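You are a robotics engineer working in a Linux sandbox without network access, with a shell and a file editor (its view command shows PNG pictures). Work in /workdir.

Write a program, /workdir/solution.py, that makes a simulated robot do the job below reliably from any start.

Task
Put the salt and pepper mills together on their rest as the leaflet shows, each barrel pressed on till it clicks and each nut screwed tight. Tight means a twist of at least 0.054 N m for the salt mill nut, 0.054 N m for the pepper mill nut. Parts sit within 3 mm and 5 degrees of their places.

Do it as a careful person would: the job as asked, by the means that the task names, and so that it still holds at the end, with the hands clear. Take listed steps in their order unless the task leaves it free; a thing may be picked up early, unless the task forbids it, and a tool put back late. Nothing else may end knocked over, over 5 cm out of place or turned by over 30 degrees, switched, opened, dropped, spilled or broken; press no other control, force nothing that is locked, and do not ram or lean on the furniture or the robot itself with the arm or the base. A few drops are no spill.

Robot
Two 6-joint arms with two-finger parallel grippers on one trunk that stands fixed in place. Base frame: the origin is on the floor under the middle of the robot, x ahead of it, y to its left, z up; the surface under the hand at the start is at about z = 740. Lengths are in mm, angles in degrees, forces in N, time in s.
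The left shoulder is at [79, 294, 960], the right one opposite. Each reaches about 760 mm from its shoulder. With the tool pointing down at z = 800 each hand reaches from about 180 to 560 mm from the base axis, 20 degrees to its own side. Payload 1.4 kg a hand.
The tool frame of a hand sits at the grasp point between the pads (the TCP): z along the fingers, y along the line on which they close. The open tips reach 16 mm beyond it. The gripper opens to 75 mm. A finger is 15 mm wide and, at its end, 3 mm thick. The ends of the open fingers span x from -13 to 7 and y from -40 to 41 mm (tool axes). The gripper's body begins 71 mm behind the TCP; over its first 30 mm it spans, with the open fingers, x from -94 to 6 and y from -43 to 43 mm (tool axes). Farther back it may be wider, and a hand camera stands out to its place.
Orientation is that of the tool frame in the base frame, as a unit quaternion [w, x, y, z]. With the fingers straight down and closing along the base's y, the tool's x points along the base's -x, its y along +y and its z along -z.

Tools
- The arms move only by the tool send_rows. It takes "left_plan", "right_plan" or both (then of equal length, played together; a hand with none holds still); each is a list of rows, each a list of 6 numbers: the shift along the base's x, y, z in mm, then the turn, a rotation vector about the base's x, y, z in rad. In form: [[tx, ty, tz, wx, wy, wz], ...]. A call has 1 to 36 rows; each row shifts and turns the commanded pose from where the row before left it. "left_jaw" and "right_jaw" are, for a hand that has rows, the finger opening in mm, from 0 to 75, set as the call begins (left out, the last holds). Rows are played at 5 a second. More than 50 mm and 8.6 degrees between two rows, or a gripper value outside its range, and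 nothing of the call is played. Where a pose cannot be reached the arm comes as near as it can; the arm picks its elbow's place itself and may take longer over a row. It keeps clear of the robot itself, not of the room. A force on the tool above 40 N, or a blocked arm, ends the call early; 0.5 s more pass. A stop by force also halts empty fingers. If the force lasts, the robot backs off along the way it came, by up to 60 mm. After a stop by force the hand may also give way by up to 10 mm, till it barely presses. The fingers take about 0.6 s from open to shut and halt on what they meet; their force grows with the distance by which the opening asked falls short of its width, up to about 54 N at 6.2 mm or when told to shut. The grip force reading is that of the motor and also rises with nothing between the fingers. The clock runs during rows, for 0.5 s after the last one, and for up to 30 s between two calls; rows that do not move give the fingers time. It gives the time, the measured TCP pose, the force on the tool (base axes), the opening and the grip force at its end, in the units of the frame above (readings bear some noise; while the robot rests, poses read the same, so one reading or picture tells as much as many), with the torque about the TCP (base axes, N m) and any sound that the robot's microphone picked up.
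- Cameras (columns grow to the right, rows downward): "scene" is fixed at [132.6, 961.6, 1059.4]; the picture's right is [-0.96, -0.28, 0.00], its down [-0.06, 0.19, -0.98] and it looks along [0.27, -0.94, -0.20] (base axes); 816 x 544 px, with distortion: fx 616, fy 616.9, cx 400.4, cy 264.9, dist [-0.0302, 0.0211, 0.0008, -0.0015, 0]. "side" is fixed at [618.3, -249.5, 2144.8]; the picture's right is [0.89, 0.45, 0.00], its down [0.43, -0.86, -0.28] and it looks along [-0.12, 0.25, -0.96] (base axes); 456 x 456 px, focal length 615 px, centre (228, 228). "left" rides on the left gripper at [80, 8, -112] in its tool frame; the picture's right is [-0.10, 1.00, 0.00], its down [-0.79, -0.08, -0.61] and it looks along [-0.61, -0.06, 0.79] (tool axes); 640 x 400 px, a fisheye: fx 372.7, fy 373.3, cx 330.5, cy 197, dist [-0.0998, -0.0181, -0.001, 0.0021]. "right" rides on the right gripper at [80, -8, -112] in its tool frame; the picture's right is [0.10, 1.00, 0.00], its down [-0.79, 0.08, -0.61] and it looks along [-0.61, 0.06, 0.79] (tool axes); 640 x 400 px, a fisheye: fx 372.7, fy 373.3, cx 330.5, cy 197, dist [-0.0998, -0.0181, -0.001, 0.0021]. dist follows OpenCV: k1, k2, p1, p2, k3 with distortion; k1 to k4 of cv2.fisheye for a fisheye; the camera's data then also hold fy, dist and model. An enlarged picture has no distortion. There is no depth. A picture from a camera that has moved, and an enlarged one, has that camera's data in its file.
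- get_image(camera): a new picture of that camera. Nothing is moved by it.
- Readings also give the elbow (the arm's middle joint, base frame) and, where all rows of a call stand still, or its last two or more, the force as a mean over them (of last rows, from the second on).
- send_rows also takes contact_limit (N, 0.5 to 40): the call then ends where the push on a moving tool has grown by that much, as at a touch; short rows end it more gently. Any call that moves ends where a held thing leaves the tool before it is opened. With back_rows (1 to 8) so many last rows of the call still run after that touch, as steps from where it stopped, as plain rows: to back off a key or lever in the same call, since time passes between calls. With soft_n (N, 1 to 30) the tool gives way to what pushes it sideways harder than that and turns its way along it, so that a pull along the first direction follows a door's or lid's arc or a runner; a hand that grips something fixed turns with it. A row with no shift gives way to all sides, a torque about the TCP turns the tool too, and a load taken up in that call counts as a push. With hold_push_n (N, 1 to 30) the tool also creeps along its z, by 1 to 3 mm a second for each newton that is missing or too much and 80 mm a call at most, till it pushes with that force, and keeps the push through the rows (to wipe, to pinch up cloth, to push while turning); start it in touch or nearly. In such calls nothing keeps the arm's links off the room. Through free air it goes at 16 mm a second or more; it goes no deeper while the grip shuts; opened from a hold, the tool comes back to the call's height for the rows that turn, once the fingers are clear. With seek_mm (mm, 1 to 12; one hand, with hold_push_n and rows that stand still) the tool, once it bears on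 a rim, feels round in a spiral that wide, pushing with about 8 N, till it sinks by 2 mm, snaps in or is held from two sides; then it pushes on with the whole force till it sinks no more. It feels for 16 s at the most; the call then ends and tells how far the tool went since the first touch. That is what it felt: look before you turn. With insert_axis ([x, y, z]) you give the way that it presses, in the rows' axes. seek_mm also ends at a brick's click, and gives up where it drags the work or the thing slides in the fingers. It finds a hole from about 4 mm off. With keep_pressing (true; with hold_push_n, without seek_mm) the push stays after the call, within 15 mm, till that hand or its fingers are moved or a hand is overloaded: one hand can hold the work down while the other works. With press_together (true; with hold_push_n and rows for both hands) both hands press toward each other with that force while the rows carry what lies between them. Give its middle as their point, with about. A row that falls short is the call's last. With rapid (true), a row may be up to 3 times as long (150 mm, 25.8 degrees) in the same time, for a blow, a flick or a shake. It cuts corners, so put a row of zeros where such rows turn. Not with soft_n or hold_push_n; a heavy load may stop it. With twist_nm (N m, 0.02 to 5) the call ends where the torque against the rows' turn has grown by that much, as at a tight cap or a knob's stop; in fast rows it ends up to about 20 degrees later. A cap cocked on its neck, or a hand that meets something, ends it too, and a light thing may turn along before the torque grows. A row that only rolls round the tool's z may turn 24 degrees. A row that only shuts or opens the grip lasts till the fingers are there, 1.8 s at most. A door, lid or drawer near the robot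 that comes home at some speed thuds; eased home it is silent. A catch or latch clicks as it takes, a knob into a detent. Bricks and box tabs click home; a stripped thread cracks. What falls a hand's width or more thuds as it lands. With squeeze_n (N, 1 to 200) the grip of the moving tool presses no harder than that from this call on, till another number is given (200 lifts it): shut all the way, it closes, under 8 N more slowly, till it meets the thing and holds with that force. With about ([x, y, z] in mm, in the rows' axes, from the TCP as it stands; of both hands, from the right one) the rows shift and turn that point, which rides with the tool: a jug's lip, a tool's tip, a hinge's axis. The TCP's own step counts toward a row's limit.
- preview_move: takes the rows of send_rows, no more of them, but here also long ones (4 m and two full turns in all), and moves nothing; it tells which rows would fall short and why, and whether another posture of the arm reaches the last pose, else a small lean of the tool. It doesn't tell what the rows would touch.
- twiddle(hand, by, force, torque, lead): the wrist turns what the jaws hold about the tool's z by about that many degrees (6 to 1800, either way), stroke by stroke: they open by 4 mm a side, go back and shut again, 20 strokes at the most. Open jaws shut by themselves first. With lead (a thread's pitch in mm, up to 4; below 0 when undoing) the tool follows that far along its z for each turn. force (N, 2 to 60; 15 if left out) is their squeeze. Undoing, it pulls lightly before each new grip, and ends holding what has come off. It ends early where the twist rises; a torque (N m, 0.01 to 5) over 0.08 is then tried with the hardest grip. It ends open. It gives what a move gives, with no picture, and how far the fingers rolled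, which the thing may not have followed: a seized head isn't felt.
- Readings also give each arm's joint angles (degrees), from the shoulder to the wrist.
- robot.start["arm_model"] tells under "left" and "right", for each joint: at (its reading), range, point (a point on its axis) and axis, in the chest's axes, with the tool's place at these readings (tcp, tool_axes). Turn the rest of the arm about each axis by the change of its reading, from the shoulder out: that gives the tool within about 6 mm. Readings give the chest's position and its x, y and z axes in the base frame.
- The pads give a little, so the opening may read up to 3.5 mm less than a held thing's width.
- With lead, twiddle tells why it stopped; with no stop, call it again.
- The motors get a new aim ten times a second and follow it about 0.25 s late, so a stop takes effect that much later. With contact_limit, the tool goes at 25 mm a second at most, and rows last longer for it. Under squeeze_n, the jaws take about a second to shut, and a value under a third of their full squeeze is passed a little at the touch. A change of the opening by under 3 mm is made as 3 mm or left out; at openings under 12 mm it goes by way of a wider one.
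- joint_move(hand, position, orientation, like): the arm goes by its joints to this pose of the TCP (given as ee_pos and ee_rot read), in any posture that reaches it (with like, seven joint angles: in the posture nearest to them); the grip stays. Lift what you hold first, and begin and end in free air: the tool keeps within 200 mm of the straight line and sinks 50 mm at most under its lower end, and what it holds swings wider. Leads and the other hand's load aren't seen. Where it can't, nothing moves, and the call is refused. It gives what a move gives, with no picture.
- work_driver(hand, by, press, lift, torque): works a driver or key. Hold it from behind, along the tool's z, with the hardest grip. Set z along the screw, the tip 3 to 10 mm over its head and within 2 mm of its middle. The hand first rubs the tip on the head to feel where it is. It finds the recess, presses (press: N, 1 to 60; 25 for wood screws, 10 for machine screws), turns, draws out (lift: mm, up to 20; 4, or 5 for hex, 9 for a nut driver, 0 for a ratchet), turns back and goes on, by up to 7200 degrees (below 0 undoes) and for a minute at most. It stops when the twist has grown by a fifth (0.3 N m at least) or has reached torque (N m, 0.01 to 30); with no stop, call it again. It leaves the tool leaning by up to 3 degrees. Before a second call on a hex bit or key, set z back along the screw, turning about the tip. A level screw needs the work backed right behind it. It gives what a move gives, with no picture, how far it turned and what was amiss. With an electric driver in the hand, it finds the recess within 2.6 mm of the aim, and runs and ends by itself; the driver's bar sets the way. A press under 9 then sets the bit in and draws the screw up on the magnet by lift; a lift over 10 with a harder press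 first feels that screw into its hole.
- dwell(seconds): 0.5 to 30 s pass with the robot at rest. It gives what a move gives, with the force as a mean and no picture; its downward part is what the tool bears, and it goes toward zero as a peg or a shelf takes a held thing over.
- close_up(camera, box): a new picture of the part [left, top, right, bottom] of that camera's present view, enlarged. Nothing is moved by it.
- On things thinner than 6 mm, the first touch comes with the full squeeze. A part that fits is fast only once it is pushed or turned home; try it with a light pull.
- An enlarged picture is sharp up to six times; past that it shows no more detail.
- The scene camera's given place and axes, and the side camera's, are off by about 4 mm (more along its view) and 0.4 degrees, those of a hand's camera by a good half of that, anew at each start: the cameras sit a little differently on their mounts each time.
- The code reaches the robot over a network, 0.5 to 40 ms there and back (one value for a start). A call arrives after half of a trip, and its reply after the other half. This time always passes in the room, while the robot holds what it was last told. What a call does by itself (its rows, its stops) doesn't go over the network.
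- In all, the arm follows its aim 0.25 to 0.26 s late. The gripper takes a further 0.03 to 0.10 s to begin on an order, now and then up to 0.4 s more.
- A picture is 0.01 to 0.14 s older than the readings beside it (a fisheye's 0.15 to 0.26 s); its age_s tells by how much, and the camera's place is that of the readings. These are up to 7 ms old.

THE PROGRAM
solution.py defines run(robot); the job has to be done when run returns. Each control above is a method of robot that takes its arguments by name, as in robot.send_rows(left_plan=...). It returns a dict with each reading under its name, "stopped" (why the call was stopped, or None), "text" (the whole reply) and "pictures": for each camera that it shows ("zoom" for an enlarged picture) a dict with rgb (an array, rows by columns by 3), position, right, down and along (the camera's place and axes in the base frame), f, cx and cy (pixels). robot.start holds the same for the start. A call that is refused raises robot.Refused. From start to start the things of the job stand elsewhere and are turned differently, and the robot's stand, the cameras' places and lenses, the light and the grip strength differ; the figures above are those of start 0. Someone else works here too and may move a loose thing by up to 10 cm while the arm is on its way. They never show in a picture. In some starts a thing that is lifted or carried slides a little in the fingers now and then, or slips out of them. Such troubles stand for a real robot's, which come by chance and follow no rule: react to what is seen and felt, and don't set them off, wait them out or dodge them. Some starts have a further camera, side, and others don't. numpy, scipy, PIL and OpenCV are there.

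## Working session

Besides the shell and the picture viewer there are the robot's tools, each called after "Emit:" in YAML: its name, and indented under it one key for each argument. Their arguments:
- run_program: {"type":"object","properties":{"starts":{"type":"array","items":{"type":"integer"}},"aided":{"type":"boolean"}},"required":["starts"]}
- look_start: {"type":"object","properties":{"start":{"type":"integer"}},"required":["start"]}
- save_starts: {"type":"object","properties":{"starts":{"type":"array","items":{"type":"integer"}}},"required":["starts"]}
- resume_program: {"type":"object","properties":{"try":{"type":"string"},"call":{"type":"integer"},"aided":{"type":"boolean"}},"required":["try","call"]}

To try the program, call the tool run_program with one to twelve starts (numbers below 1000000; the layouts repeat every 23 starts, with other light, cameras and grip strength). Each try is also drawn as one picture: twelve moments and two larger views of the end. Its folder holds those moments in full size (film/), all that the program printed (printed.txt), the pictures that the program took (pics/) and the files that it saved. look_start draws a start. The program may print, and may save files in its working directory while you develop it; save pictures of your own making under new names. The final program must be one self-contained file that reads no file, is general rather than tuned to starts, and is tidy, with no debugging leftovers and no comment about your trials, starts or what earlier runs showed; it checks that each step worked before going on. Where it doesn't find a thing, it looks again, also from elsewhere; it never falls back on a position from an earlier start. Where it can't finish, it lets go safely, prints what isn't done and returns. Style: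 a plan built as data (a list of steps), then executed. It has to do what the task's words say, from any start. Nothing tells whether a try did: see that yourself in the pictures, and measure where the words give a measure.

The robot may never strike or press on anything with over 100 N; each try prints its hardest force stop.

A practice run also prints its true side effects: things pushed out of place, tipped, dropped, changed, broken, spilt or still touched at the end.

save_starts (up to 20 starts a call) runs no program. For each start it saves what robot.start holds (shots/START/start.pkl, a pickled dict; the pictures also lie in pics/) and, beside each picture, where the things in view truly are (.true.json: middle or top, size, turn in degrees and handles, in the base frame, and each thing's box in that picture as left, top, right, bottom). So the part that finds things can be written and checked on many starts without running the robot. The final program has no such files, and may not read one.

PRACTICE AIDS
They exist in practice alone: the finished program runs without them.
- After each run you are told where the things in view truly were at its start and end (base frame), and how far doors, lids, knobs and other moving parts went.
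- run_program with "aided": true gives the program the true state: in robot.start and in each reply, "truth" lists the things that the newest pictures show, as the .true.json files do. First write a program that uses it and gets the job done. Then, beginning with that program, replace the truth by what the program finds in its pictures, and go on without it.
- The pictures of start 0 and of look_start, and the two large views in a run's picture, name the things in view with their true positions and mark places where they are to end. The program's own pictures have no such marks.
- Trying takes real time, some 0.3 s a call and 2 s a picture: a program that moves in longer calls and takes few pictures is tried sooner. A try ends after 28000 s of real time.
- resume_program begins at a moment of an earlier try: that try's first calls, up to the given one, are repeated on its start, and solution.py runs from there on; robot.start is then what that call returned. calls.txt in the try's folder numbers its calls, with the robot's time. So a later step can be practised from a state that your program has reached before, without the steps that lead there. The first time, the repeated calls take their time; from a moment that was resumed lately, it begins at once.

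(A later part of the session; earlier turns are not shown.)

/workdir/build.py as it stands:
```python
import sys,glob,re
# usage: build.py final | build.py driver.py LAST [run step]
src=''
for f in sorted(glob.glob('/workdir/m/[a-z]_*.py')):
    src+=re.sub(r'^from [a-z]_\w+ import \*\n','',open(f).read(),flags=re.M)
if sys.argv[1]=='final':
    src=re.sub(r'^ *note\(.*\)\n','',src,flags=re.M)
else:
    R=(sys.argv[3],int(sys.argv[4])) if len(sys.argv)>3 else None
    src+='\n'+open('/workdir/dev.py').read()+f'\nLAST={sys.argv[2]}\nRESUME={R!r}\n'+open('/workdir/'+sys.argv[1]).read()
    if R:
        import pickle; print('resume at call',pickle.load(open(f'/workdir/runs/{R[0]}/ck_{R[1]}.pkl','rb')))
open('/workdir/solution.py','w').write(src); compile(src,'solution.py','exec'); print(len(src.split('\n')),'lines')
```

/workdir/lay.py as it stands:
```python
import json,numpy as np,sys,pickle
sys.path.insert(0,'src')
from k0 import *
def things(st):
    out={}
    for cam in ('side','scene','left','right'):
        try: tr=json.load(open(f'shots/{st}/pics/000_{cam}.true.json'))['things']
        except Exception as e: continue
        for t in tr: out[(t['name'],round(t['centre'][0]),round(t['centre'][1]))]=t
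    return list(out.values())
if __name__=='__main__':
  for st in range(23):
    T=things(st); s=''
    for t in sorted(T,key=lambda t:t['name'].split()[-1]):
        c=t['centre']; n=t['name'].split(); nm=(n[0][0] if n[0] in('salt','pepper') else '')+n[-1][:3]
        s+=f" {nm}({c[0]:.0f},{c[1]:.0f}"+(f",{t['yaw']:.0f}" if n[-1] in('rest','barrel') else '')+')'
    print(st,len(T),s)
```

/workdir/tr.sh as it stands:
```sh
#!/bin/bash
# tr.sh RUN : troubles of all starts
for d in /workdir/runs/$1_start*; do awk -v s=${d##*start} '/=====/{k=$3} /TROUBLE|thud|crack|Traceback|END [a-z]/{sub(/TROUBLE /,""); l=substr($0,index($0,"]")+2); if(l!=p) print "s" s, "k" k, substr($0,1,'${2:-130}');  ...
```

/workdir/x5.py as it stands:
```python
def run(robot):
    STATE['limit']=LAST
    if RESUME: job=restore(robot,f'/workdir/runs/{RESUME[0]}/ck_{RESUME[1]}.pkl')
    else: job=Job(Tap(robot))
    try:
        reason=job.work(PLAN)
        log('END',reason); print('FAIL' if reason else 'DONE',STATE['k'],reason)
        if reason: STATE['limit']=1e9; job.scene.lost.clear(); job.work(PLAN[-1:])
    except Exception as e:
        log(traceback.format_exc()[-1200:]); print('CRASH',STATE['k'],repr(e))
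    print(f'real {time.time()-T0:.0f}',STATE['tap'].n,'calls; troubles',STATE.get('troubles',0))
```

```bash
cd /workdir; cat m/b_shapes.py | sed -n 150,296p; cat m/d_belief.py | sed -n 60,182p
```

```text
    def turned_edges(self, eye):
        """The outline and the creases of the turned body, hidden or not."""
        out, bearing = np.hypot(eye[0], eye[1]), np.arctan2(eye[1], eye[0])
        at = self.section[self.side_of] + self.sides[self.side_of] * self.part_of[:, None]
        normal = self.normals[self.side_of]
        cosine = (at[:, 0] * normal[:, 0] - normal[:, 1] * (eye[2] - at[:, 1])) / (normal[:, 0] * out + 1e-9)
        grazed = (np.abs(cosine) < 1) & (normal[:, 0] > 0)
        along = unit(self.sides[self.side_of[grazed]])
        parts = []
        for sign in (1, -1):
            a = bearing + sign * np.arccos(cosine[grazed])
            parts.append(Edges(*(np.c_[v[:, 0] * np.cos(a), v[:, 0] * np.sin(a), v[:, 1]] for v in (at[grazed], along))))
        at = self.section[self.corner_of]
        to_eye = np.c_[out * np.cos(self.angle_of - bearing) - at[:, 0], eye[2] - at[:, 1]]
        after, before = ((to_eye * self.normals[self.corner_of - k]).sum(1) > 0 for k in (0, 1))
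        shown = (after != before) | (self.sharp[self.corner_of] & after)
        at, a = at[shown], self.angle_of[shown]
        parts.append(Edges(np.c_[at[:, 0] * np.cos(a), at[:, 0] * np.sin(a), at[:, 1]], np.c_[-np.sin(a), np.cos(a), 0 * a]))
        return join_edges(parts)

    def edges(self, eye, key=None):
        edges = self.turned_edges(eye)
        return evened(pick_edges(edges, ~self.hides(eye, edges.points)), eye, self.centre, self.step)

    def wall(self, eye):
        """Samples on the outer wall of the lowest band where it is turned to the eye, and how squarely it faces it."""
        at = self.section[self.side_of] + self.sides[self.side_of] * self.part_of[:, None]
        normal, (_, bottom, top) = self.normals[self.side_of], self.bands[0]
        chosen = (normal[:, 0] > 0.9) & (np.abs(at[:, 1] - (bottom + top) / 2) < 0.36 * (top - bottom))
        facing = unit([np.hypot(*eye[:2]), eye[2]] - at[chosen].mean(0)) @ normal[chosen].mean(0)
        arcs = [arc((0, 0, z), radius, radius / 5, np.arctan2(eye[1], eye[0]) - 0.9, 1.8) for radius, z in at[chosen]]
        return join_edges(arcs), max(facing, 0)

    def key_edges(self, eye, angle):
        turns = spin(2, angle + np.arange(0, 2 * np.pi - 0.01, self.key_period))
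        return join_edges([moved_edges(T, self.key(self, eye @ T[:3, :3])) for T in turns])

    def distance(self, points):
        out, best = np.hypot(points[..., 0], points[..., 1]), np.inf
        for radius, bottom, top in self.bands:
            a, b = out - radius, np.maximum(bottom - points[..., 2], points[..., 2] - top)
            best = np.minimum(best, np.hypot(np.maximum(a, 0), np.maximum(b, 0)) + np.minimum(np.maximum(a, b), 0))
        return best


class Shaft(Lathe):
    """The shaft: turned at both ends, with a square bar between them."""

    def edges(self, eye, key=None):
        edges = super().edges(eye)
        if key is None:
            return edges
        z = edges.points[:, 2]
        return join_edges([pick_edges(edges, (z < BAR_BOTTOM - 0.1) | (z > BAR_TOP + 0.1)), self.key_edges(eye, key)])


def slot_edges(shape, eye):
    """The walls of a slot in the foot's spigot, and the side of the bridge below it."""
    parts = [polyline([(BRIDGE, -10, BRIDGE_TOP), (BRIDGE, 10, BRIDGE_TOP)], 1.0)]
    for y in (-SLOT / 2, SLOT / 2):
        parts.append(polyline([(18, y, 28), (21.3, y, 28)], 0.4))
        if eye[1] * y < y * y:
            parts.append(polyline([(17, y, 20), (22.3, y, 20)], 0.8))
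        for x in (17, 22.3):
            if eye[1] * y < y * y or (eye[0] > x) == (x > 20):
                parts.append(polyline([(x, y, 20), (x, y, 27)], 0.8))
    edges = join_edges(parts)
    return pick_edges(edges, ~shape.hides(eye, edges.points + 6 * unit(eye - edges.points)))


def lug_edges(shape, eye):
    """The edges of a lug, but for those that cannot be told from the ring's outline."""
    edges = box_edges((16.9, -LUG / 2, LUG_BOTTOM), (LUG_OUT, LUG / 2, LUG_TOP), eye, 0.5)
    off_axis = np.abs(np.cross(unit((edges.points - eye) * [1, 1, 0]), edges.points)[:, 2])
    return pick_edges(edges, ~shape.hides(eye, edges.points) & (np.abs(off_axis - shape.radius) > 1.4))


def square_hole_edges(shape, eye):
    return polyline([(SQUARE / 2, -SQUARE / 2, 36), (SQUARE / 2, SQUARE / 2, 36)], 0.4)


def bar_edges(shape, eye):
    a = BAR / 2
    edges = join_edges([polyline([(a, a, BAR_BOTTOM), (a, a, BAR_TOP)], 1.1), polyline([(a, -a, BAR_TOP), (a, a, BAR_TOP)], 1.1)])
    return pick_edges(edges, np.full(len(edges.points), eye[0] > a or eye[1] > a))


def rounded_rectangle(a, b, z, radius):
    lines = []
    for k, (x, y) in enumerate(((1, 1), (-1, 1), (-1, -1), (1, -1))):
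        lines.append(arc((x * (a - radius), y * (b - radius), z), radius, 2.0, k * np.pi / 2, np.pi / 2))
        ends = [(x * a, radius - b, z), (x * a, b - radius, z)] if x == y else [(radius - a, y * b, z), (a - radius, y * b, z)]
        lines.append(polyline(ends, 2.0))
    return lines


def rest_lines():
    """The rest's outline, its two recesses and the dot beside each."""
    circles = [arc((x + dx, y, 20), radius, 2.0) for x in (-50, 50) for dx, y, radius in ((0, 9.5, 28.15), (-28, -36, 8))]
    return rounded_rectangle(100, 52, 20, 12.4) + circles


def finger_lines():
    """The outline of the open fingertips as the hand's camera sees it."""
    corners = (((5.2, 37.5, 12.7), (-6.6, 37.5, 11.7), (-27.1, 37.5, -15.7)),
               ((5.55, 40.23, 13.5), (5.9, 41.83, 3.3), (6.5, 44.37, -13.7)), ((5.2, 37.7, 12.7), (5.2, 38.9, 12.7)))
    return [polyline(np.array(line) * (1, sign, 1), step) for sign in (-1, 1) for line, step in zip(corners, (1, 1, 0.2))]


SLOT, LUG, LUG_BOTTOM, LUG_TOP, LUG_OUT, SQUARE = 6.8, 5.8, 5.2, 11.3, 21.5, 6.4
BRIDGE, BRIDGE_TOP, BAR, BAR_BOTTOM, BAR_TOP = 8.6, 4.0, 5.85, 25.5, 138.0
SHAPES = {
    'rest': Block((-100, -52, 0), (100, 52, 20), rest_lines(), 2 * np.pi),
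    'holder': Block((-62, -26, 0), (62, 26, 18), rounded_rectangle(62, 26, 18, 5), np.pi),
    'fingers': Block((-28, -45, -16), (7, 45, 16), finger_lines(), 2 * np.pi),
    'foot': Lathe([(3.2, 0), (26.2, 0), (27, 0.8), (27, 20), (22.5, 20), (22.5, 27), (21.5, 28), (18.25, 28), (17.25, 27),
                   (17.25, 16), (13, 16), (13, 4), (4.3, 4), (3.2, 3)], (0, 90, 180), slot_edges, np.pi, [(27, 0, 20), (22.5, 20, 28)]),
    'shaft': Shaft([(0, 0), (2.2, 0), (3, 0.8), (3, 3.6), (11.4, 3.6), (11.4, 8), (6.35, BAR_BOTTOM), (3.6, BAR_BOTTOM), (3.6, BAR_TOP),
                    (2.4, BAR_TOP), (2.4, 149.3), (1.7, 150), (0, 150)], (0, 93.5), bar_edges, np.pi / 2, [(11.4, 4, 26), (4.2, 0, 150)]),
    'ring': Lathe([(13, 0), (16.2, 0), (17, 0.8), (17, 22), (10.5, 22), (10.5, 14), (12.3, 0.8)], (0, 90, 180), lug_edges, np.pi,
                  [(17, 0, 22), (LUG_OUT, LUG_BOTTOM, LUG_TOP)]),
    'sleeve': Lathe([(5.5, 0), (7.5, 0), (7.5, 22), (5.5, 22), (4.5, 21), (4.5, 1)], (0, 90)),
    'barrel': Lathe([(23.8, 0), (27, 0), (27, 12), (25.8, 20), (24, 28), (22.9, 36), (22.2, 44), (22.05, 52), (22.5, 60),
                     (23.4, 68), (24.8, 76), (25.5, 81), (25, 84), (16, 84), (16, 60), (17.3, 10), (23.8, 10)], (0, 91.2, 180),
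                    bands=[(27, 0, 24), (24, 24, 72), (25.5, 72, 84)]),
    'collar': Lathe([(6, 0), (14.2, 0), (15, 0.8), (15, 7), (21, 7), (21, 10), (12, 10), (12, 18), (11, 19), (4.5, 19),
                     (4.5, 1.5)], (0, 90, 180), bands=[(21, 0, 10), (12, 10, 19)]),
    'head': Lathe([(0, 0), (24, 0), (25.2, 3), (25.7, 7), (25.9, 12), (26, 17), (25.35, 22), (23.9, 26), (21.55, 29),
                   (18.8, 32), (11, 34.7), (6, 35.7), (0, 36)], (0, 92, 110, 180), square_hole_edges, np.pi / 2),
    'nut': Lathe([(0, 4), (4.1, 0), (7.3, 0), (7.3, 3), (9.8, 5), (9.8, 15), (7, 18), (0, 18)], (0, 82, 180)),
}

# How each part is handled. seat: its height over the floor of the recess. entries: the heights above the seat at which
# it enters another thing closely. slides: the height at which it may be let go. sits: the height under which it is then seen
# to be on. grips: the heights on the part at which it is taken from its top and from its bottom. width: its width there.
Handling = namedtuple('Handling', 'seat entries slides sits grips width')
PARTS = {
    'foot': Handling(0, [(7, 'rest')], 3, 2.4, (17.5, 6), 54),
    'shaft': Handling(0.7, [(12, 'foot')], 2.5, 2.4, (72, 72), 6),
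    'ring': Handling(16, [(12, 'foot')], 4.3, 2.4, (20.5, 2), 34),
    'sleeve': Handling(27.5, [(124, 'shaft')], 35, 2.4, (15, 7), 15),
    'barrel': Handling(20, [(8, 'foot')], 9.5, 9.5, (46, 46), 46),
    'collar': Handling(97, [(54, 'shaft'), (7, 'barrel')], 3.5, 2.4, (20, -1.5), 28),
    'head': Handling(107, [(44, 'shaft')], 5, 2.4, (14, 12), 52),
    'nut': Handling(143, [(8, 'head')], 5.9, 7.3, (12, 8), 19.6),
}
HOVER, RECESS, SHAFT_TIP = 40, 7, 151
    def sensitivity(self):
        """The twist of this frame that each of the filter's errors causes."""
        own = self.belief.rows(self.columns)
        return own + adjoint(inverse(self.local)) @ self.parent.sensitivity() if self.parent else own

    def seen_from(self, other):
        """The pose in the other frame, and its sensitivity."""
        if other is None:
            return self.pose, self.sensitivity()
        T = inverse(other.pose) @ self.pose
        return T, self.sensitivity() - adjoint(inverse(T)) @ other.sensitivity()

    def correct(self, twist):
        self.local = self.local @ from_twist(twist)

    def reset(self, parent, local, covariance):
        self.parent, self.local = parent, local
        self.belief.replace(self.columns, 0 * self.belief.rows(self.columns), covariance)

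    def hang_on(self, parent):
        self.local, rows = self.seen_from(parent)
        self.parent = parent
        self.belief.replace(self.columns, rows)

    def loosen(self, covariance):
        self.belief.covariance[self.columns, self.columns] += covariance

    def confine(self, other, point, axis, value, deviation):
        """Takes in that a point of this frame has the given coordinate in the other frame."""
        T, rows = self.seen_from(other)
        along = T[axis, :3]
        miss = value - along @ point - T[axis, 3]
        self.belief.update(np.r_[along, np.cross(point, along)][None] @ rows, np.eye(1) / deviation ** 2, [miss / deviation ** 2])


class Hand:
    """Where a hand truly is, given its joint readings.

    The errors are a twist of the arm's stand and, for each joint, an offset, a flex for each N m of load,
    a play, and a drift that takes up the remainder and changes as the arm moves.
    """
    parent = None
    USUAL = np.array([[0, 0, -3, 0, -0.4, 0], [0] * 6, [0, 0.03, 0.05, 0.45, 1, 0.5], [0.13, 0, 0, 0, 0, 0], [0] * 6])
    UNSURE = np.array([[9, 6, 4, 0.5, 0.5, 0.6], [0.3, 0.5, 0.5, 1.7, 1.7, 2.5], [0.01, 0.04, 0.05, 0.3, 0.4, 0.5],
                       [0.05, 0.02, 0.02, 0.03, 0.05, 0.05], [0.07, 0.04, 0.05, 0.12, 0.12, 0.15]])
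    UNITS = np.where(np.arange(30).reshape(5, 6) < 3, 1, DEG)

    def __init__(self, belief, side, q):
        self.belief, self.side, self.q = belief, side, q
        self.errors, self.slack = self.USUAL * self.UNITS, np.zeros(6)
        self.columns = belief.enrol(self, np.diag((self.UNSURE * self.UNITS).ravel() ** 2))
        self.pose = self.at(q)

    def correct(self, change):
        self.errors = self.errors + change.reshape(5, 6)
        self.pose = self.at(self.q)

    def stand(self):
        pivot = shift(*shoulder(self.side))
        return pivot @ from_twist(self.errors[0]) @ inverse(pivot)

    def causes(self, q):
        return np.array([np.ones(6), gravity_torques(self.side, q), -self.slack, np.ones(6)])

    def bend(self, q):
        return (self.errors[1:] * self.causes(q)).sum(0)

    def at(self, q):
        return self.stand() @ forward(self.side, q + self.bend(q))

    def readings_for(self, T):
        """The joint readings at which the hand truly has each pose, and the room that they leave."""
        true, room = joints_for(self.side, inverse(self.stand()) @ T)
        q = true - self.bend(true if true.ndim == 1 else self.q)
        return q, np.minimum(room, np.minimum(q - JOINT_LOW, JOINT_HIGH - q).min(-1))

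    def sensitivity(self):
        twists = joint_twists(self.side, self.q + self.bend(self.q))
        blocks = [adjoint(shift(*shoulder(self.side)))] + [twists * cause for cause in self.causes(self.q)]
        return adjoint(inverse(self.pose) @ self.stand()) @ np.hstack(blocks) @ self.belief.rows(self.columns)

    def follow(self, path):
        """Takes in that the joints went along this path."""
        start = self.q
        for q in path:
            self.slack, self.q = np.clip(self.slack + (q - self.q) / (0.13 * DEG), -1, 1), q
        kept = np.exp(-0.01 - np.linalg.norm(self.q - start) / (25 * DEG))
        self.errors[4] *= kept
        self.drift(kept, 1 - kept ** 2)
        self.pose = self.at(self.q)

    def drift(self, kept, added):
        """Keeps a part of the drift's error, and adds so many times its usual variance."""
        columns = slice(self.columns.stop - 6, self.columns.stop)
        self.belief.replace(columns, kept * self.belief.rows(columns), added * np.diag((self.UNSURE[4] * DEG) ** 2))


def camera_mount(side):
    m = SIDES[side]
    return shift(79.5, -7.9 * m, -112.5) @ spin(2, -0.1 * m) @ spin(1, -37.7 * DEG) @ spin(2, np.pi / 2)


def joint_readings(side, reply):
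    """The joint angles, sharpened by the pose that is read beside them."""
    q = np.delete(reply[f'{side}_joint angles'], 2) * DEG
    rotation = Rotation.from_quat(np.roll(reply[f'{side}_ee_rot'], -1)).as_matrix()
    miss = step_between(forward(side, q), pose(reply[f'{side}_ee_pos'], rotation))
    weights = np.repeat([1 / 0.12, 1 / 0.0008], 3)
    system = np.r_[jacobian(side, q) * weights[:, None], np.eye(6) / 0.0006]
    return q + np.linalg.lstsq(system, np.r_[miss * weights, np.zeros(6)], rcond=None)[0]


def step_between(A, B):
    """The shift and the turn from A to B, in base axes."""
    return np.r_[B[:3, 3] - A[:3, 3], Rotation.from_matrix(B[:3, :3] @ A[:3, :3].T).as_rotvec()]


def model_error(T, points):
    """How far a fit to these edge samples can be off because the shape is not exact."""
    centre = points.mean(0)
    size = max(4.0, np.sqrt(((points - centre) ** 2).sum(1).mean()))
    depth = (inverse(T)[:3, 3] - centre) * 0.08 / size
    return turned(shift(*centre), block_diag(0.1 ** 2 * np.eye(3) + np.outer(depth, depth), (0.15 / size) ** 2 * np.eye(3)))
```

```bash
cd /workdir; python3 - <<'EOF'
import numpy as np
from lay import things
rng=np.random.default_rng(0); P=[];R=[]
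for st in range(23):
    for t in things(st):
        k=t['name'].split()[-1]
        if k in ('foot','ring','sleeve','collar','head','nut'):
            c=np.array(t['centre'][:2]); a=rng.uniform(0,6.283,4000); d=rng.uniform(40,100,4000)
            p=c+np.c_[np.cos(a),np.sin(a)]*d[:,None]
            r=np.minimum(np.hypot(p[:,0]-60,p[:,1]-300),np.hypot(p[:,0]-60,p[:,1]+300))
            P.append([(r>x).mean() for x in (718,730,745)]); R.append(min(np.hypot(c[0]-60,c[1]-300),np.hypot(c[0]-60,c[1]+300)))
print(np.mean(P,0), len(R), np.sort(R)[-14:].round())
EOF
for r in 031 032 033 034; do ./tr.sh $r 150; done | grep -c "not where"; for r in 031 032 033; do ./tr.sh $r 150; done | cut -d']' -f2- | sed 's/[0-9]\+/N/g' | sort | uniq -c | sort -rn
```

```text
[0.01 0.01 0.  ] 253 [635. 637. 637. 639. 640. 647. 649. 671. 672. 678. 685. 695. 700. 704.]
8
      6  the shaft is held up N mm above its seat
      5  the right arm was stopped: stopped in row N (right hand): the held thing left the tool; the commanded pose is now the measured one
      4  the left arm was stopped: stopped in row N (left hand): the held thing left the tool; the commanded pose is now the measured one
      4  a pose was out of the reach of the left arm
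      3  the foot is not where it should be
      3  !! send_rows stopped in row N (left hand): the held thing left the tool; the commanded pose is now the measured one heard: thud | stopped in ro
      1  the sleeve is not where it should be
      1  the sleeve is held up N mm above its seat
      1  the shaft is not where it should be
      1  the ring is not where it should be
      1  the nut is not where it should be
      1  the nut has missed the shaft
      1  the left arm was stopped: stopped in row N (left hand): the force on the tool changed by as much as was asked; the commanded pose now lies on th
      1  the collar is not where it should be
      1  the barrel is held up N mm above its seat
      1  no free path is found for the left arm
      1  a pose is beyond the reach of the right arm
      1  a pose is beyond the reach of the left arm
      1  END the sleeve cannot be found again
      1  END a holder is not found
      1  !! send_rows stopped in row N (right hand): the held thing left the tool; the commanded pose is now the measured one heard: thud | stopped in r
```

```bash
cd /workdir; python3 build.py x5.py 9000; df -h /workdir | tail -1
```

```text
2790 lines
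/dev/vda        252G   27G   55G  33% /
```

Emit:
run_program:
  starts: [254,256,257,258,259,263,265,267,268,271]

```text
start 254: the program ran to its end; ended at 2502 s after 1628 calls; force stops 0; side effects: none; picture: runs/036_start254/film.png
truly, at the start (base frame, mm): mill rest middle [537.0, 13.0, 750.0], turned -90.0 degrees; salt mill foot middle [354.0, -88.0, 754.0], turned 96.0 degrees; salt mill shaft middle [694.0, -93.0, 828.0], turned -82.0 degrees; salt burr ring middle [495.0, 266.0, 751.0], turned 22.0 degrees; spacer sleeve middle [399.0, 72.0, 751.0], turned -153.0 degrees; guide collar middle [434.0, -140.0, 749.0], turned 168.0 degrees; salt mill head middle [569.0, 255.0, 758.0], turned 171.0 degrees; pepper mill foot middle [358.0, 263.0, 754.0], turned -64.0 degrees; pepper mill shaft middle [685.0, -30.0, 828.0], turned -57.0 degrees; pepper burr ring middle [300.0, 14.0, 751.0], turned 72.0 degrees; spacer sleeve middle [451.0, 105.0, 751.0], turned -169.0 degrees; guide collar middle [422.0, 429.0, 749.0], turned 180.0 degrees; pepper mill head middle [452.0, 184.0, 758.0], turned 2.0 degrees; salt mill barrel middle [671.0, 353.0, 766.0], turned 42.0 degrees; salt mill nut middle [752.0, -172.0, 749.0], turned -174.0 degrees; pepper mill barrel middle [617.0, -223.0, 766.0], turned 110.0 degrees
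truly, at the end (base frame, mm): mill rest middle [537.0, 13.0, 750.0], turned -90.0 degrees; salt mill foot middle [547.0, 62.0, 767.0], turned 147.0 degrees; salt mill shaft middle [547.0, 62.0, 829.0], turned 164.0 degrees; salt burr ring middle [548.0, 62.0, 780.0], turned -33.0 degrees; spacer sleeve middle [548.0, -37.0, 792.0], turned -25.0 degrees; guide collar middle [548.0, -37.0, 859.0], turned 151.0 degrees; salt mill head middle [547.0, 62.0, 878.0], turned -9.0 degrees; pepper mill foot middle [547.0, -37.0, 767.0], turned -144.0 degrees; pepper mill shaft middle [548.0, -37.0, 829.0], turned 75.0 degrees; pepper burr ring middle [548.0, -37.0, 780.0], turned 37.0 degrees; spacer sleeve middle [547.0, 62.0, 792.0], turned 39.0 degrees; guide collar middle [547.0, 62.0, 859.0], turned 122.0 degrees; pepper mill head middle [548.0, -37.0, 878.0], turned 80.0 degrees; salt mill barrel middle [547.0, 63.0, 815.0], turned -145.0 degrees; salt mill nut middle [547.0, 62.0, 906.0], turned 114.0 degrees; pepper mill barrel middle [548.0, -37.0, 815.0], turned 107.0 degrees
Trying again to fit the pepper mill's barrel, because the right arm was stopped: stopped in row 7 (right hand): the held thing left the tool; the commanded pose is now the measured one.
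The salt mill's nut has taken a twist of 0.25 N m.
The pepper mill's nut has taken a twist of 0.17 N m.
DONE 27 None
real 4305 1628 calls; troubles 1

start 256: the program ran to its end; ended at 2270 s after 1503 calls; force stops 0; side effects: none; picture: runs/036_start256/film.png
truly, at the start (base frame, mm): mill rest middle [408.0, -46.0, 750.0], turned 9.0 degrees; salt mill foot middle [645.0, -23.0, 754.0], turned -85.0 degrees; salt mill shaft middle [566.0, -192.0, 828.0], turned -95.0 degrees; salt burr ring middle [324.0, 206.0, 751.0], turned -79.0 degrees; spacer sleeve middle [490.0, 209.0, 751.0], turned -72.0 degrees; guide collar middle [684.0, -183.0, 749.0], turned 100.0 degrees; salt mill head middle [437.0, 127.0, 758.0], turned 1.0 degrees; pepper mill foot middle [599.0, 217.0, 754.0], turned 103.0 degrees; pepper mill shaft middle [572.0, -129.0, 828.0], turned -70.0 degrees; pepper burr ring middle [492.0, -235.0, 751.0], turned -3.0 degrees; spacer sleeve middle [390.0, 58.0, 751.0], turned 2.0 degrees; guide collar middle [613.0, 353.0, 749.0], turned -136.0 degrees; pepper mill head middle [424.0, 330.0, 758.0], turned 72.0 degrees; salt mill barrel middle [576.0, 108.0, 766.0], turned -16.0 degrees; salt mill nut middle [559.0, -36.0, 749.0], turned 145.0 degrees; pepper mill barrel middle [464.0, -322.0, 766.0], turned 138.0 degrees
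truly, at the end (base frame, mm): mill rest middle [408.0, -46.0, 750.0], turned 9.0 degrees; salt mill foot middle [356.0, -44.0, 767.0], turned -134.0 degrees; salt mill shaft middle [356.0, -44.0, 829.0], turned 179.0 degrees; salt burr ring middle [356.0, -45.0, 780.0], turned 46.0 degrees; spacer sleeve middle [356.0, -44.0, 792.0], turned 104.0 degrees; guide collar middle [356.0, -44.0, 859.0], turned 99.0 degrees; salt mill head middle [356.0, -44.0, 878.0], turned -174.0 degrees; pepper mill foot middle [456.0, -27.0, 767.0], turned 39.0 degrees; pepper mill shaft middle [455.0, -27.0, 829.0], turned 170.0 degrees; pepper burr ring middle [456.0, -26.0, 780.0], turned 39.0 degrees; spacer sleeve middle [455.0, -27.0, 792.0], turned -152.0 degrees; guide collar middle [455.0, -27.0, 859.0], turned 164.0 degrees; pepper mill head middle [455.0, -27.0, 878.0], turned -93.0 degrees; salt mill barrel middle [356.0, -44.0, 815.0], turned 125.0 degrees; salt mill nut middle [356.0, -44.0, 906.0], turned 45.0 degrees; pepper mill barrel middle [455.0, -27.0, 815.0], turned -73.0 degrees
The salt mill's nut has taken a twist of 0.17 N m.
The pepper mill's nut has taken a twist of 0.20 N m.
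DONE 27 None
real 3932 1503 calls; troubles 0

start 257: the program ran to its end; ended at 2560 s after 1561 calls; force stops 0; side effects: none; picture: runs/036_start257/film.png
truly, at the start (base frame, mm): mill rest middle [480.0, -70.0, 750.0], turned -90.0 degrees; salt mill foot middle [415.0, -300.0, 754.0], turned -15.0 degrees; salt mill shaft middle [542.0, -333.0, 828.0], turned -105.0 degrees; salt burr ring middle [627.0, 162.0, 751.0], turned -76.0 degrees; spacer sleeve middle [366.0, -32.0, 751.0], turned 162.0 degrees; guide collar middle [678.0, -252.0, 749.0], turned 5.0 degrees; salt mill head middle [381.0, 87.0, 758.0], turned 4.0 degrees; pepper mill foot middle [545.0, 171.0, 754.0], turned 91.0 degrees; pepper mill shaft middle [559.0, -271.0, 828.0], turned -80.0 degrees; pepper burr ring middle [310.0, -109.0, 751.0], turned -44.0 degrees; spacer sleeve middle [406.0, -199.0, 751.0], turned 79.0 degrees; guide collar middle [515.0, 89.0, 749.0], turned 27.0 degrees; pepper mill head middle [442.0, 198.0, 758.0], turned -40.0 degrees; salt mill barrel middle [627.0, 44.0, 766.0], turned 136.0 degrees; salt mill nut middle [428.0, -411.0, 749.0], turned -2.0 degrees; pepper mill barrel middle [598.0, -206.0, 766.0], turned -102.0 degrees
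truly, at the end (base frame, mm): mill rest middle [480.0, -70.0, 750.0], turned -90.0 degrees; salt mill foot middle [490.0, -21.0, 767.0], turned 32.0 degrees; salt mill shaft middle [490.0, -21.0, 829.0], turned 21.0 degrees; salt burr ring middle [491.0, -20.0, 780.0], turned 33.0 degrees; spacer sleeve middle [491.0, -120.0, 792.0], turned -139.0 degrees; guide collar middle [490.0, -21.0, 859.0], turned 6.0 degrees; salt mill head middle [490.0, -21.0, 878.0], turned 113.0 degrees; pepper mill foot middle [490.0, -120.0, 767.0], turned 26.0 degrees; pepper mill shaft middle [491.0, -119.0, 829.0], turned 21.0 degrees; pepper burr ring middle [491.0, -119.0, 780.0], turned 26.0 degrees; spacer sleeve middle [490.0, -21.0, 792.0], turned 160.0 degrees; guide collar middle [490.0, -119.0, 859.0], turned 4.0 degrees; pepper mill head middle [491.0, -119.0, 878.0], turned 27.0 degrees; salt mill barrel middle [490.0, -21.0, 815.0], turned -125.0 degrees; salt mill nut middle [490.0, -21.0, 906.0], turned 171.0 degrees; pepper mill barrel middle [490.0, -119.0, 815.0], turned -102.0 degrees
Trying again to fit the salt mill's ring, because the left arm was stopped: stopped in row 5 (left hand): the held thing left the tool; the commanded pose is now the measured one.
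Trying again to fit the salt mill's ring, because the ring is not where it should be.
Trying again to screw down the salt mill's nut, because the nut is not between the fingers.
The salt mill's nut has taken a twist of 0.20 N m.
The pepper mill's nut has taken a twist of 0.22 N m.
DONE 27 None
real 4316 1561 calls; troubles 3

start 258: the program ran to its end; ended at 2370 s after 1525 calls; force stops 0; side effects: none; picture: runs/036_start258/film.png
truly, at the start (base frame, mm): mill rest middle [477.0, 87.0, 750.0], turned -90.0 degrees; salt mill foot middle [459.0, -149.0, 754.0], turned -108.0 degrees; salt mill shaft middle [591.0, -101.0, 828.0], turned -87.0 degrees; salt burr ring middle [459.0, 308.0, 751.0], turned 171.0 degrees; spacer sleeve middle [336.0, 41.0, 751.0], turned -69.0 degrees; guide collar middle [448.0, -297.0, 749.0], turned -12.0 degrees; salt mill head middle [365.0, 201.0, 758.0], turned -67.0 degrees; pepper mill foot middle [554.0, 414.0, 754.0], turned -43.0 degrees; pepper mill shaft middle [588.0, -37.0, 828.0], turned -62.0 degrees; pepper burr ring middle [339.0, 92.0, 751.0], turned -84.0 degrees; spacer sleeve middle [592.0, -205.0, 751.0], turned 21.0 degrees; guide collar middle [343.0, 396.0, 749.0], turned 28.0 degrees; pepper mill head middle [615.0, 95.0, 758.0], turned -92.0 degrees; salt mill barrel middle [545.0, 307.0, 766.0], turned 101.0 degrees; salt mill nut middle [390.0, -202.0, 749.0], turned 161.0 degrees; pepper mill barrel middle [733.0, -145.0, 766.0], turned 38.0 degrees
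truly, at the end (base frame, mm): mill rest middle [477.0, 87.0, 750.0], turned -90.0 degrees; salt mill foot middle [488.0, 137.0, 767.0], turned -33.0 degrees; salt mill shaft middle [489.0, 137.0, 829.0], turned -112.0 degrees; salt burr ring middle [489.0, 136.0, 780.0], turned 147.0 degrees; spacer sleeve middle [487.0, 37.0, 792.0], turned -136.0 degrees; guide collar middle [487.0, 36.0, 859.0], turned 7.0 degrees; salt mill head middle [489.0, 137.0, 878.0], turned -109.0 degrees; pepper mill foot middle [487.0, 37.0, 767.0], turned 148.0 degrees; pepper mill shaft middle [487.0, 36.0, 829.0], turned -101.0 degrees; pepper burr ring middle [488.0, 37.0, 780.0], turned -32.0 degrees; spacer sleeve middle [489.0, 137.0, 792.0], turned -29.0 degrees; guide collar middle [488.0, 137.0, 859.0], turned -42.0 degrees; pepper mill head middle [487.0, 36.0, 878.0], turned -95.0 degrees; salt mill barrel middle [488.0, 137.0, 815.0], turned 148.0 degrees; salt mill nut middle [489.0, 137.0, 906.0], turned 169.0 degrees; pepper mill barrel middle [488.0, 37.0, 815.0], turned -82.0 degrees
Trying again to fit the pepper mill's foot, because the left arm was stopped: stopped in row 8 (left hand): the held thing left the tool; the commanded pose is now the measured one.
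The salt mill's nut has taken a twist of 0.26 N m.
The pepper mill's nut has taken a twist of 0.22 N m.
DONE 27 None
real 3835 1525 calls; troubles 1

start 259: the program ran to its end; ended at 2304 s after 1439 calls; force stops 0; side effects: none; picture: runs/036_start259/film.png
truly, at the start (base frame, mm): mill rest middle [472.0, 24.0, 750.0], turned -91.0 degrees; salt mill foot middle [302.0, -31.0, 754.0], turned 58.0 degrees; salt mill shaft middle [635.0, -159.0, 828.0], turned -120.0 degrees; salt burr ring middle [558.0, 351.0, 751.0], turned -171.0 degrees; spacer sleeve middle [561.0, -132.0, 751.0], turned -101.0 degrees; guide collar middle [385.0, -301.0, 749.0], turned -151.0 degrees; salt mill head middle [266.0, 243.0, 758.0], turned 67.0 degrees; pepper mill foot middle [575.0, 191.0, 754.0], turned -89.0 degrees; pepper mill shaft middle [667.0, -104.0, 828.0], turned -95.0 degrees; pepper burr ring middle [469.0, -377.0, 751.0], turned -165.0 degrees; spacer sleeve middle [407.0, -177.0, 751.0], turned -82.0 degrees; guide collar middle [546.0, 277.0, 749.0], turned 78.0 degrees; pepper mill head middle [597.0, 76.0, 758.0], turned -176.0 degrees; salt mill barrel middle [345.0, 109.0, 766.0], turned 83.0 degrees; salt mill nut middle [597.0, -10.0, 749.0], turned 50.0 degrees; pepper mill barrel middle [637.0, -294.0, 766.0], turned -2.0 degrees
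truly, at the end (base frame, mm): mill rest middle [472.0, 24.0, 750.0], turned -91.0 degrees; salt mill foot middle [483.0, 73.0, 767.0], turned 148.0 degrees; salt mill shaft middle [483.0, 73.0, 829.0], turned -90.0 degrees; salt burr ring middle [484.0, 73.0, 780.0], turned 148.0 degrees; spacer sleeve middle [483.0, 73.0, 792.0], turned -156.0 degrees; guide collar middle [483.0, 74.0, 859.0], turned -131.0 degrees; salt mill head middle [483.0, 73.0, 878.0], turned 97.0 degrees; pepper mill foot middle [482.0, -26.0, 767.0], turned -143.0 degrees; pepper mill shaft middle [482.0, -25.0, 829.0], turned 158.0 degrees; pepper burr ring middle [482.0, -25.0, 780.0], turned -143.0 degrees; spacer sleeve middle [482.0, -25.0, 792.0], turned 129.0 degrees; guide collar middle [482.0, -25.0, 859.0], turned 28.0 degrees; pepper mill head middle [482.0, -25.0, 878.0], turned 74.0 degrees; salt mill barrel middle [483.0, 74.0, 815.0], turned 139.0 degrees; salt mill nut middle [483.0, 73.0, 906.0], turned 72.0 degrees; pepper mill barrel middle [482.0, -26.0, 815.0], turned -152.0 degrees
The salt mill's nut has taken a twist of 0.17 N m.
The pepper mill's nut has taken a twist of 0.20 N m.
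DONE 27 None
real 3920 1439 calls; troubles 0

start 263: the program ran to its end; ended at 2231 s after 1355 calls; force stops 0; side effects: none; picture: runs/036_start263/film.png
truly, at the start (base frame, mm): mill rest middle [337.0, -176.0, 750.0], turned 26.0 degrees; salt mill foot middle [463.0, -462.0, 754.0], turned -66.0 degrees; salt mill shaft middle [560.0, -413.0, 828.0], turned -117.0 degrees; salt burr ring middle [518.0, 41.0, 751.0], turned 118.0 degrees; spacer sleeve middle [487.0, -309.0, 751.0], turned 134.0 degrees; guide collar middle [726.0, -389.0, 749.0], turned -156.0 degrees; salt mill head middle [338.0, -19.0, 758.0], turned 6.0 degrees; pepper mill foot middle [433.0, -21.0, 754.0], turned 83.0 degrees; pepper mill shaft middle [589.0, -356.0, 828.0], turned -92.0 degrees; pepper burr ring middle [617.0, -99.0, 751.0], turned 92.0 degrees; spacer sleeve middle [597.0, -526.0, 751.0], turned 38.0 degrees; guide collar middle [608.0, 72.0, 749.0], turned 81.0 degrees; pepper mill head middle [561.0, 156.0, 758.0], turned 153.0 degrees; salt mill barrel middle [384.0, 211.0, 766.0], turned -132.0 degrees; salt mill nut middle [379.0, -345.0, 749.0], turned -153.0 degrees; pepper mill barrel middle [523.0, -149.0, 766.0], turned 128.0 degrees
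truly, at the end (base frame, mm): mill rest middle [337.0, -176.0, 750.0], turned 26.0 degrees; salt mill foot middle [287.0, -189.0, 767.0], turned 15.0 degrees; salt mill shaft middle [287.0, -189.0, 829.0], turned -166.0 degrees; salt burr ring middle [288.0, -189.0, 780.0], turned -165.0 degrees; spacer sleeve middle [377.0, -146.0, 792.0], turned -128.0 degrees; guide collar middle [287.0, -189.0, 859.0], turned -112.0 degrees; salt mill head middle [287.0, -189.0, 878.0], turned -161.0 degrees; pepper mill foot middle [377.0, -145.0, 767.0], turned 27.0 degrees; pepper mill shaft middle [377.0, -146.0, 829.0], turned -106.0 degrees; pepper burr ring middle [377.0, -145.0, 780.0], turned 27.0 degrees; spacer sleeve middle [287.0, -189.0, 792.0], turned -16.0 degrees; guide collar middle [377.0, -146.0, 859.0], turned 32.0 degrees; pepper mill head middle [377.0, -146.0, 878.0], turned 80.0 degrees; salt mill barrel middle [287.0, -189.0, 815.0], turned -84.0 degrees; salt mill nut middle [287.0, -189.0, 906.0], turned 151.0 degrees; pepper mill barrel middle [377.0, -146.0, 815.0], turned 137.0 degrees
The salt mill's nut has taken a twist of 0.18 N m.
The pepper mill's nut has taken a twist of 0.18 N m.
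DONE 27 None
real 3837 1355 calls; troubles 0

start 265: the program ran to its end; ended at 2419 s after 1501 calls; force stops 0; side effects: none; picture: runs/036_start265/film.png
truly, at the start (base frame, mm): mill rest middle [445.0, 5.0, 750.0], turned 7.0 degrees; salt mill foot middle [336.0, -126.0, 754.0], turned -61.0 degrees; salt mill shaft middle [627.0, -73.0, 828.0], turned -83.0 degrees; salt burr ring middle [558.0, 364.0, 751.0], turned 116.0 degrees; spacer sleeve middle [332.0, 186.0, 751.0], turned 138.0 degrees; guide collar middle [412.0, -248.0, 749.0], turned -93.0 degrees; salt mill head middle [590.0, 140.0, 758.0], turned 26.0 degrees; pepper mill foot middle [454.0, 307.0, 754.0], turned 24.0 degrees; pepper mill shaft middle [619.0, -9.0, 828.0], turned -58.0 degrees; pepper burr ring middle [714.0, -152.0, 751.0], turned 123.0 degrees; spacer sleeve middle [488.0, 217.0, 751.0], turned 71.0 degrees; guide collar middle [442.0, 132.0, 749.0], turned -36.0 degrees; pepper mill head middle [302.0, 249.0, 758.0], turned 145.0 degrees; salt mill barrel middle [572.0, 252.0, 766.0], turned -27.0 degrees; salt mill nut middle [434.0, -92.0, 749.0], turned -102.0 degrees; pepper mill barrel middle [640.0, -371.0, 766.0], turned 25.0 degrees
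truly, at the end (base frame, mm): mill rest middle [445.0, 5.0, 750.0], turned 7.0 degrees; salt mill foot middle [393.0, 9.0, 767.0], turned -44.0 degrees; salt mill shaft middle [393.0, 9.0, 829.0], turned 177.0 degrees; salt burr ring middle [393.0, 9.0, 780.0], turned -46.0 degrees; spacer sleeve middle [493.0, 21.0, 792.0], turned -167.0 degrees; guide collar middle [393.0, 9.0, 859.0], turned -80.0 degrees; salt mill head middle [392.0, 9.0, 878.0], turned -88.0 degrees; pepper mill foot middle [493.0, 21.0, 767.0], turned -34.0 degrees; pepper mill shaft middle [493.0, 21.0, 829.0], turned 50.0 degrees; pepper burr ring middle [494.0, 22.0, 780.0], turned 146.0 degrees; spacer sleeve middle [393.0, 9.0, 792.0], turned -111.0 degrees; guide collar middle [493.0, 22.0, 859.0], turned -60.0 degrees; pepper mill head middle [493.0, 21.0, 878.0], turned -131.0 degrees; salt mill barrel middle [393.0, 9.0, 815.0], turned 55.0 degrees; salt mill nut middle [392.0, 9.0, 906.0], turned 177.0 degrees; pepper mill barrel middle [494.0, 22.0, 815.0], turned -102.0 degrees
Trying again to fit the salt mill's barrel, because the barrel is not where it should be.
The salt mill's nut has taken a twist of 0.24 N m.
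The pepper mill's nut has taken a twist of 0.28 N m.
DONE 27 None
real 3898 1501 calls; troubles 1

start 267: the program ran to its end; ended at 2294 s after 1486 calls; force stops 0; side effects: none; picture: runs/036_start267/film.png
truly, at the start (base frame, mm): mill rest middle [431.0, 34.0, 750.0], turned -16.0 degrees; salt mill foot middle [380.0, -117.0, 754.0], turned 168.0 degrees; salt mill shaft middle [596.0, -125.0, 828.0], turned -109.0 degrees; salt burr ring middle [575.0, 196.0, 751.0], turned 108.0 degrees; spacer sleeve middle [577.0, 29.0, 751.0], turned 78.0 degrees; guide collar middle [505.0, -133.0, 749.0], turned -148.0 degrees; salt mill head middle [475.0, 217.0, 758.0], turned -42.0 degrees; pepper mill foot middle [348.0, 251.0, 754.0], turned -114.0 degrees; pepper mill shaft middle [617.0, -64.0, 828.0], turned -84.0 degrees; pepper burr ring middle [346.0, -289.0, 751.0], turned -174.0 degrees; spacer sleeve middle [489.0, -215.0, 751.0], turned -21.0 degrees; guide collar middle [419.0, 385.0, 749.0], turned -22.0 degrees; pepper mill head middle [627.0, 96.0, 758.0], turned -118.0 degrees; salt mill barrel middle [601.0, 308.0, 766.0], turned 104.0 degrees; salt mill nut middle [549.0, -393.0, 749.0], turned 59.0 degrees; pepper mill barrel middle [450.0, -276.0, 766.0], turned 1.0 degrees
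truly, at the end (base frame, mm): mill rest middle [431.0, 34.0, 750.0], turned -16.0 degrees; salt mill foot middle [386.0, 58.0, 767.0], turned 147.0 degrees; salt mill shaft middle [386.0, 58.0, 829.0], turned -18.0 degrees; salt burr ring middle [387.0, 57.0, 780.0], turned 147.0 degrees; spacer sleeve middle [386.0, 58.0, 792.0], turned 110.0 degrees; guide collar middle [483.0, 30.0, 859.0], turned -141.0 degrees; salt mill head middle [386.0, 58.0, 878.0], turned -11.0 degrees; pepper mill foot middle [483.0, 29.0, 767.0], turned 146.0 degrees; pepper mill shaft middle [483.0, 30.0, 829.0], turned 165.0 degrees; pepper burr ring middle [483.0, 30.0, 780.0], turned 146.0 degrees; spacer sleeve middle [483.0, 30.0, 792.0], turned -107.0 degrees; guide collar middle [386.0, 58.0, 859.0], turned -95.0 degrees; pepper mill head middle [483.0, 30.0, 878.0], turned 82.0 degrees; salt mill barrel middle [386.0, 57.0, 815.0], turned 146.0 degrees; salt mill nut middle [386.0, 58.0, 906.0], turned 171.0 degrees; pepper mill barrel middle [483.0, 30.0, 815.0], turned -121.0 degrees
Trying again to fit the pepper mill's ring, because no free path is found for the left arm.
Trying again to fit the pepper mill's ring, because no free path is found for the left arm.
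The salt mill's nut has taken a twist of 0.15 N m.
The pepper mill's nut has taken a twist of 0.17 N m.
DONE 27 None
real 3734 1486 calls; troubles 2

start 268: the program ran to its end; ended at 2498 s after 1623 calls; force stops 0; side effects: none; picture: runs/036_start268/film.png
truly, at the start (base frame, mm): mill rest middle [480.0, 130.0, 750.0], turned -90.0 degrees; salt mill foot middle [398.0, -78.0, 754.0], turned -133.0 degrees; salt mill shaft middle [625.0, -64.0, 828.0], turned -107.0 degrees; salt burr ring middle [396.0, 362.0, 751.0], turned -56.0 degrees; spacer sleeve middle [507.0, 390.0, 751.0], turned -9.0 degrees; guide collar middle [542.0, -180.0, 749.0], turned -98.0 degrees; salt mill head middle [331.0, 87.0, 758.0], turned 137.0 degrees; pepper mill foot middle [333.0, 184.0, 754.0], turned 137.0 degrees; pepper mill shaft middle [644.0, -3.0, 828.0], turned -82.0 degrees; pepper burr ring middle [235.0, -71.0, 751.0], turned -16.0 degrees; spacer sleeve middle [575.0, 232.0, 751.0], turned -25.0 degrees; guide collar middle [622.0, 156.0, 749.0], turned -162.0 degrees; pepper mill head middle [280.0, 401.0, 758.0], turned 152.0 degrees; salt mill barrel middle [505.0, 300.0, 766.0], turned -69.0 degrees; salt mill nut middle [359.0, -187.0, 749.0], turned -16.0 degrees; pepper mill barrel middle [514.0, -47.0, 766.0], turned -151.0 degrees
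truly, at the end (base frame, mm): mill rest middle [480.0, 130.0, 750.0], turned -90.0 degrees; salt mill foot middle [491.0, 179.0, 767.0], turned -23.0 degrees; salt mill shaft middle [491.0, 179.0, 829.0], turned -158.0 degrees; salt burr ring middle [491.0, 179.0, 780.0], turned -23.0 degrees; guide collar middle [491.0, 79.0, 859.0], turned -93.0 degrees; salt mill head middle [491.0, 179.0, 878.0], turned 29.0 degrees; pepper mill foot middle [490.0, 79.0, 767.0], turned 149.0 degrees; pepper mill shaft middle [491.0, 79.0, 829.0], turned -30.0 degrees; pepper burr ring middle [491.0, 79.0, 780.0], turned 149.0 degrees; spacer sleeve middle [491.0, 78.0, 792.0], turned -24.0 degrees; guide collar middle [490.0, 179.0, 859.0], turned -165.0 degrees; pepper mill head middle [491.0, 79.0, 878.0], turned 66.0 degrees; salt mill barrel middle [490.0, 179.0, 815.0], turned 105.0 degrees; salt mill nut middle [491.0, 179.0, 906.0], turned -71.0 degrees; pepper mill barrel middle [491.0, 79.0, 815.0], turned 149.0 degrees; pepper mill nut middle [491.0, 79.0, 906.0], turned 119.0 degrees
The salt mill's nut has taken a twist of 0.15 N m.
The pepper mill's nut has taken a twist of 0.18 N m.
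DONE 27 None
real 4459 1623 calls; troubles 0

start 271: the program ran to its end; ended at 2288 s after 1495 calls; force stops 0; side effects: none; picture: runs/036_start271/film.png
truly, at the start (base frame, mm): mill rest middle [378.0, -35.0, 750.0], turned 4.0 degrees; salt mill foot middle [519.0, -146.0, 754.0], turned -110.0 degrees; salt mill shaft middle [562.0, -49.0, 828.0], turned -80.0 degrees; salt burr ring middle [545.0, 164.0, 751.0], turned -97.0 degrees; spacer sleeve middle [628.0, -123.0, 751.0], turned 59.0 degrees; guide collar middle [400.0, -300.0, 749.0], turned -123.0 degrees; salt mill head middle [351.0, 258.0, 758.0], turned -106.0 degrees; pepper mill foot middle [456.0, 288.0, 754.0], turned 25.0 degrees; pepper mill shaft middle [551.0, 14.0, 828.0], turned -55.0 degrees; pepper burr ring middle [395.0, -196.0, 751.0], turned -89.0 degrees; spacer sleeve middle [353.0, 80.0, 751.0], turned -180.0 degrees; guide collar middle [281.0, 71.0, 749.0], turned 157.0 degrees; pepper mill head middle [615.0, 202.0, 758.0], turned 21.0 degrees; salt mill barrel middle [575.0, 314.0, 766.0], turned 158.0 degrees; salt mill nut middle [582.0, -148.0, 749.0], turned 16.0 degrees; pepper mill barrel middle [602.0, -278.0, 766.0], turned 111.0 degrees
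truly, at the end (base frame, mm): mill rest middle [378.0, -35.0, 750.0], turned 4.0 degrees; salt mill foot middle [327.0, -29.0, 767.0], turned -133.0 degrees; salt mill shaft middle [326.0, -29.0, 829.0], turned 40.0 degrees; salt burr ring middle [327.0, -29.0, 780.0], turned -134.0 degrees; spacer sleeve middle [327.0, -29.0, 792.0], turned -178.0 degrees; guide collar middle [327.0, -29.0, 859.0], turned -89.0 degrees; salt mill head middle [326.0, -29.0, 878.0], turned -45.0 degrees; pepper mill foot middle [427.0, -21.0, 767.0], turned 30.0 degrees; pepper mill shaft middle [427.0, -21.0, 829.0], turned 131.0 degrees; pepper burr ring middle [427.0, -21.0, 780.0], turned -150.0 degrees; spacer sleeve middle [427.0, -21.0, 792.0], turned -28.0 degrees; guide collar middle [427.0, -21.0, 860.0], turned 132.0 degrees; pepper mill head middle [426.0, -22.0, 878.0], turned 134.0 degrees; salt mill barrel middle [327.0, -29.0, 815.0], turned 66.0 degrees; salt mill nut middle [326.0, -29.0, 906.0], turned 165.0 degrees; pepper mill barrel middle [427.0, -21.0, 815.0], turned -104.0 degrees
The salt mill's nut has taken a twist of 0.18 N m.
The pepper mill's nut has taken a twist of 0.14 N m.
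DONE 27 None
real 4370 1495 calls; troubles 0
```

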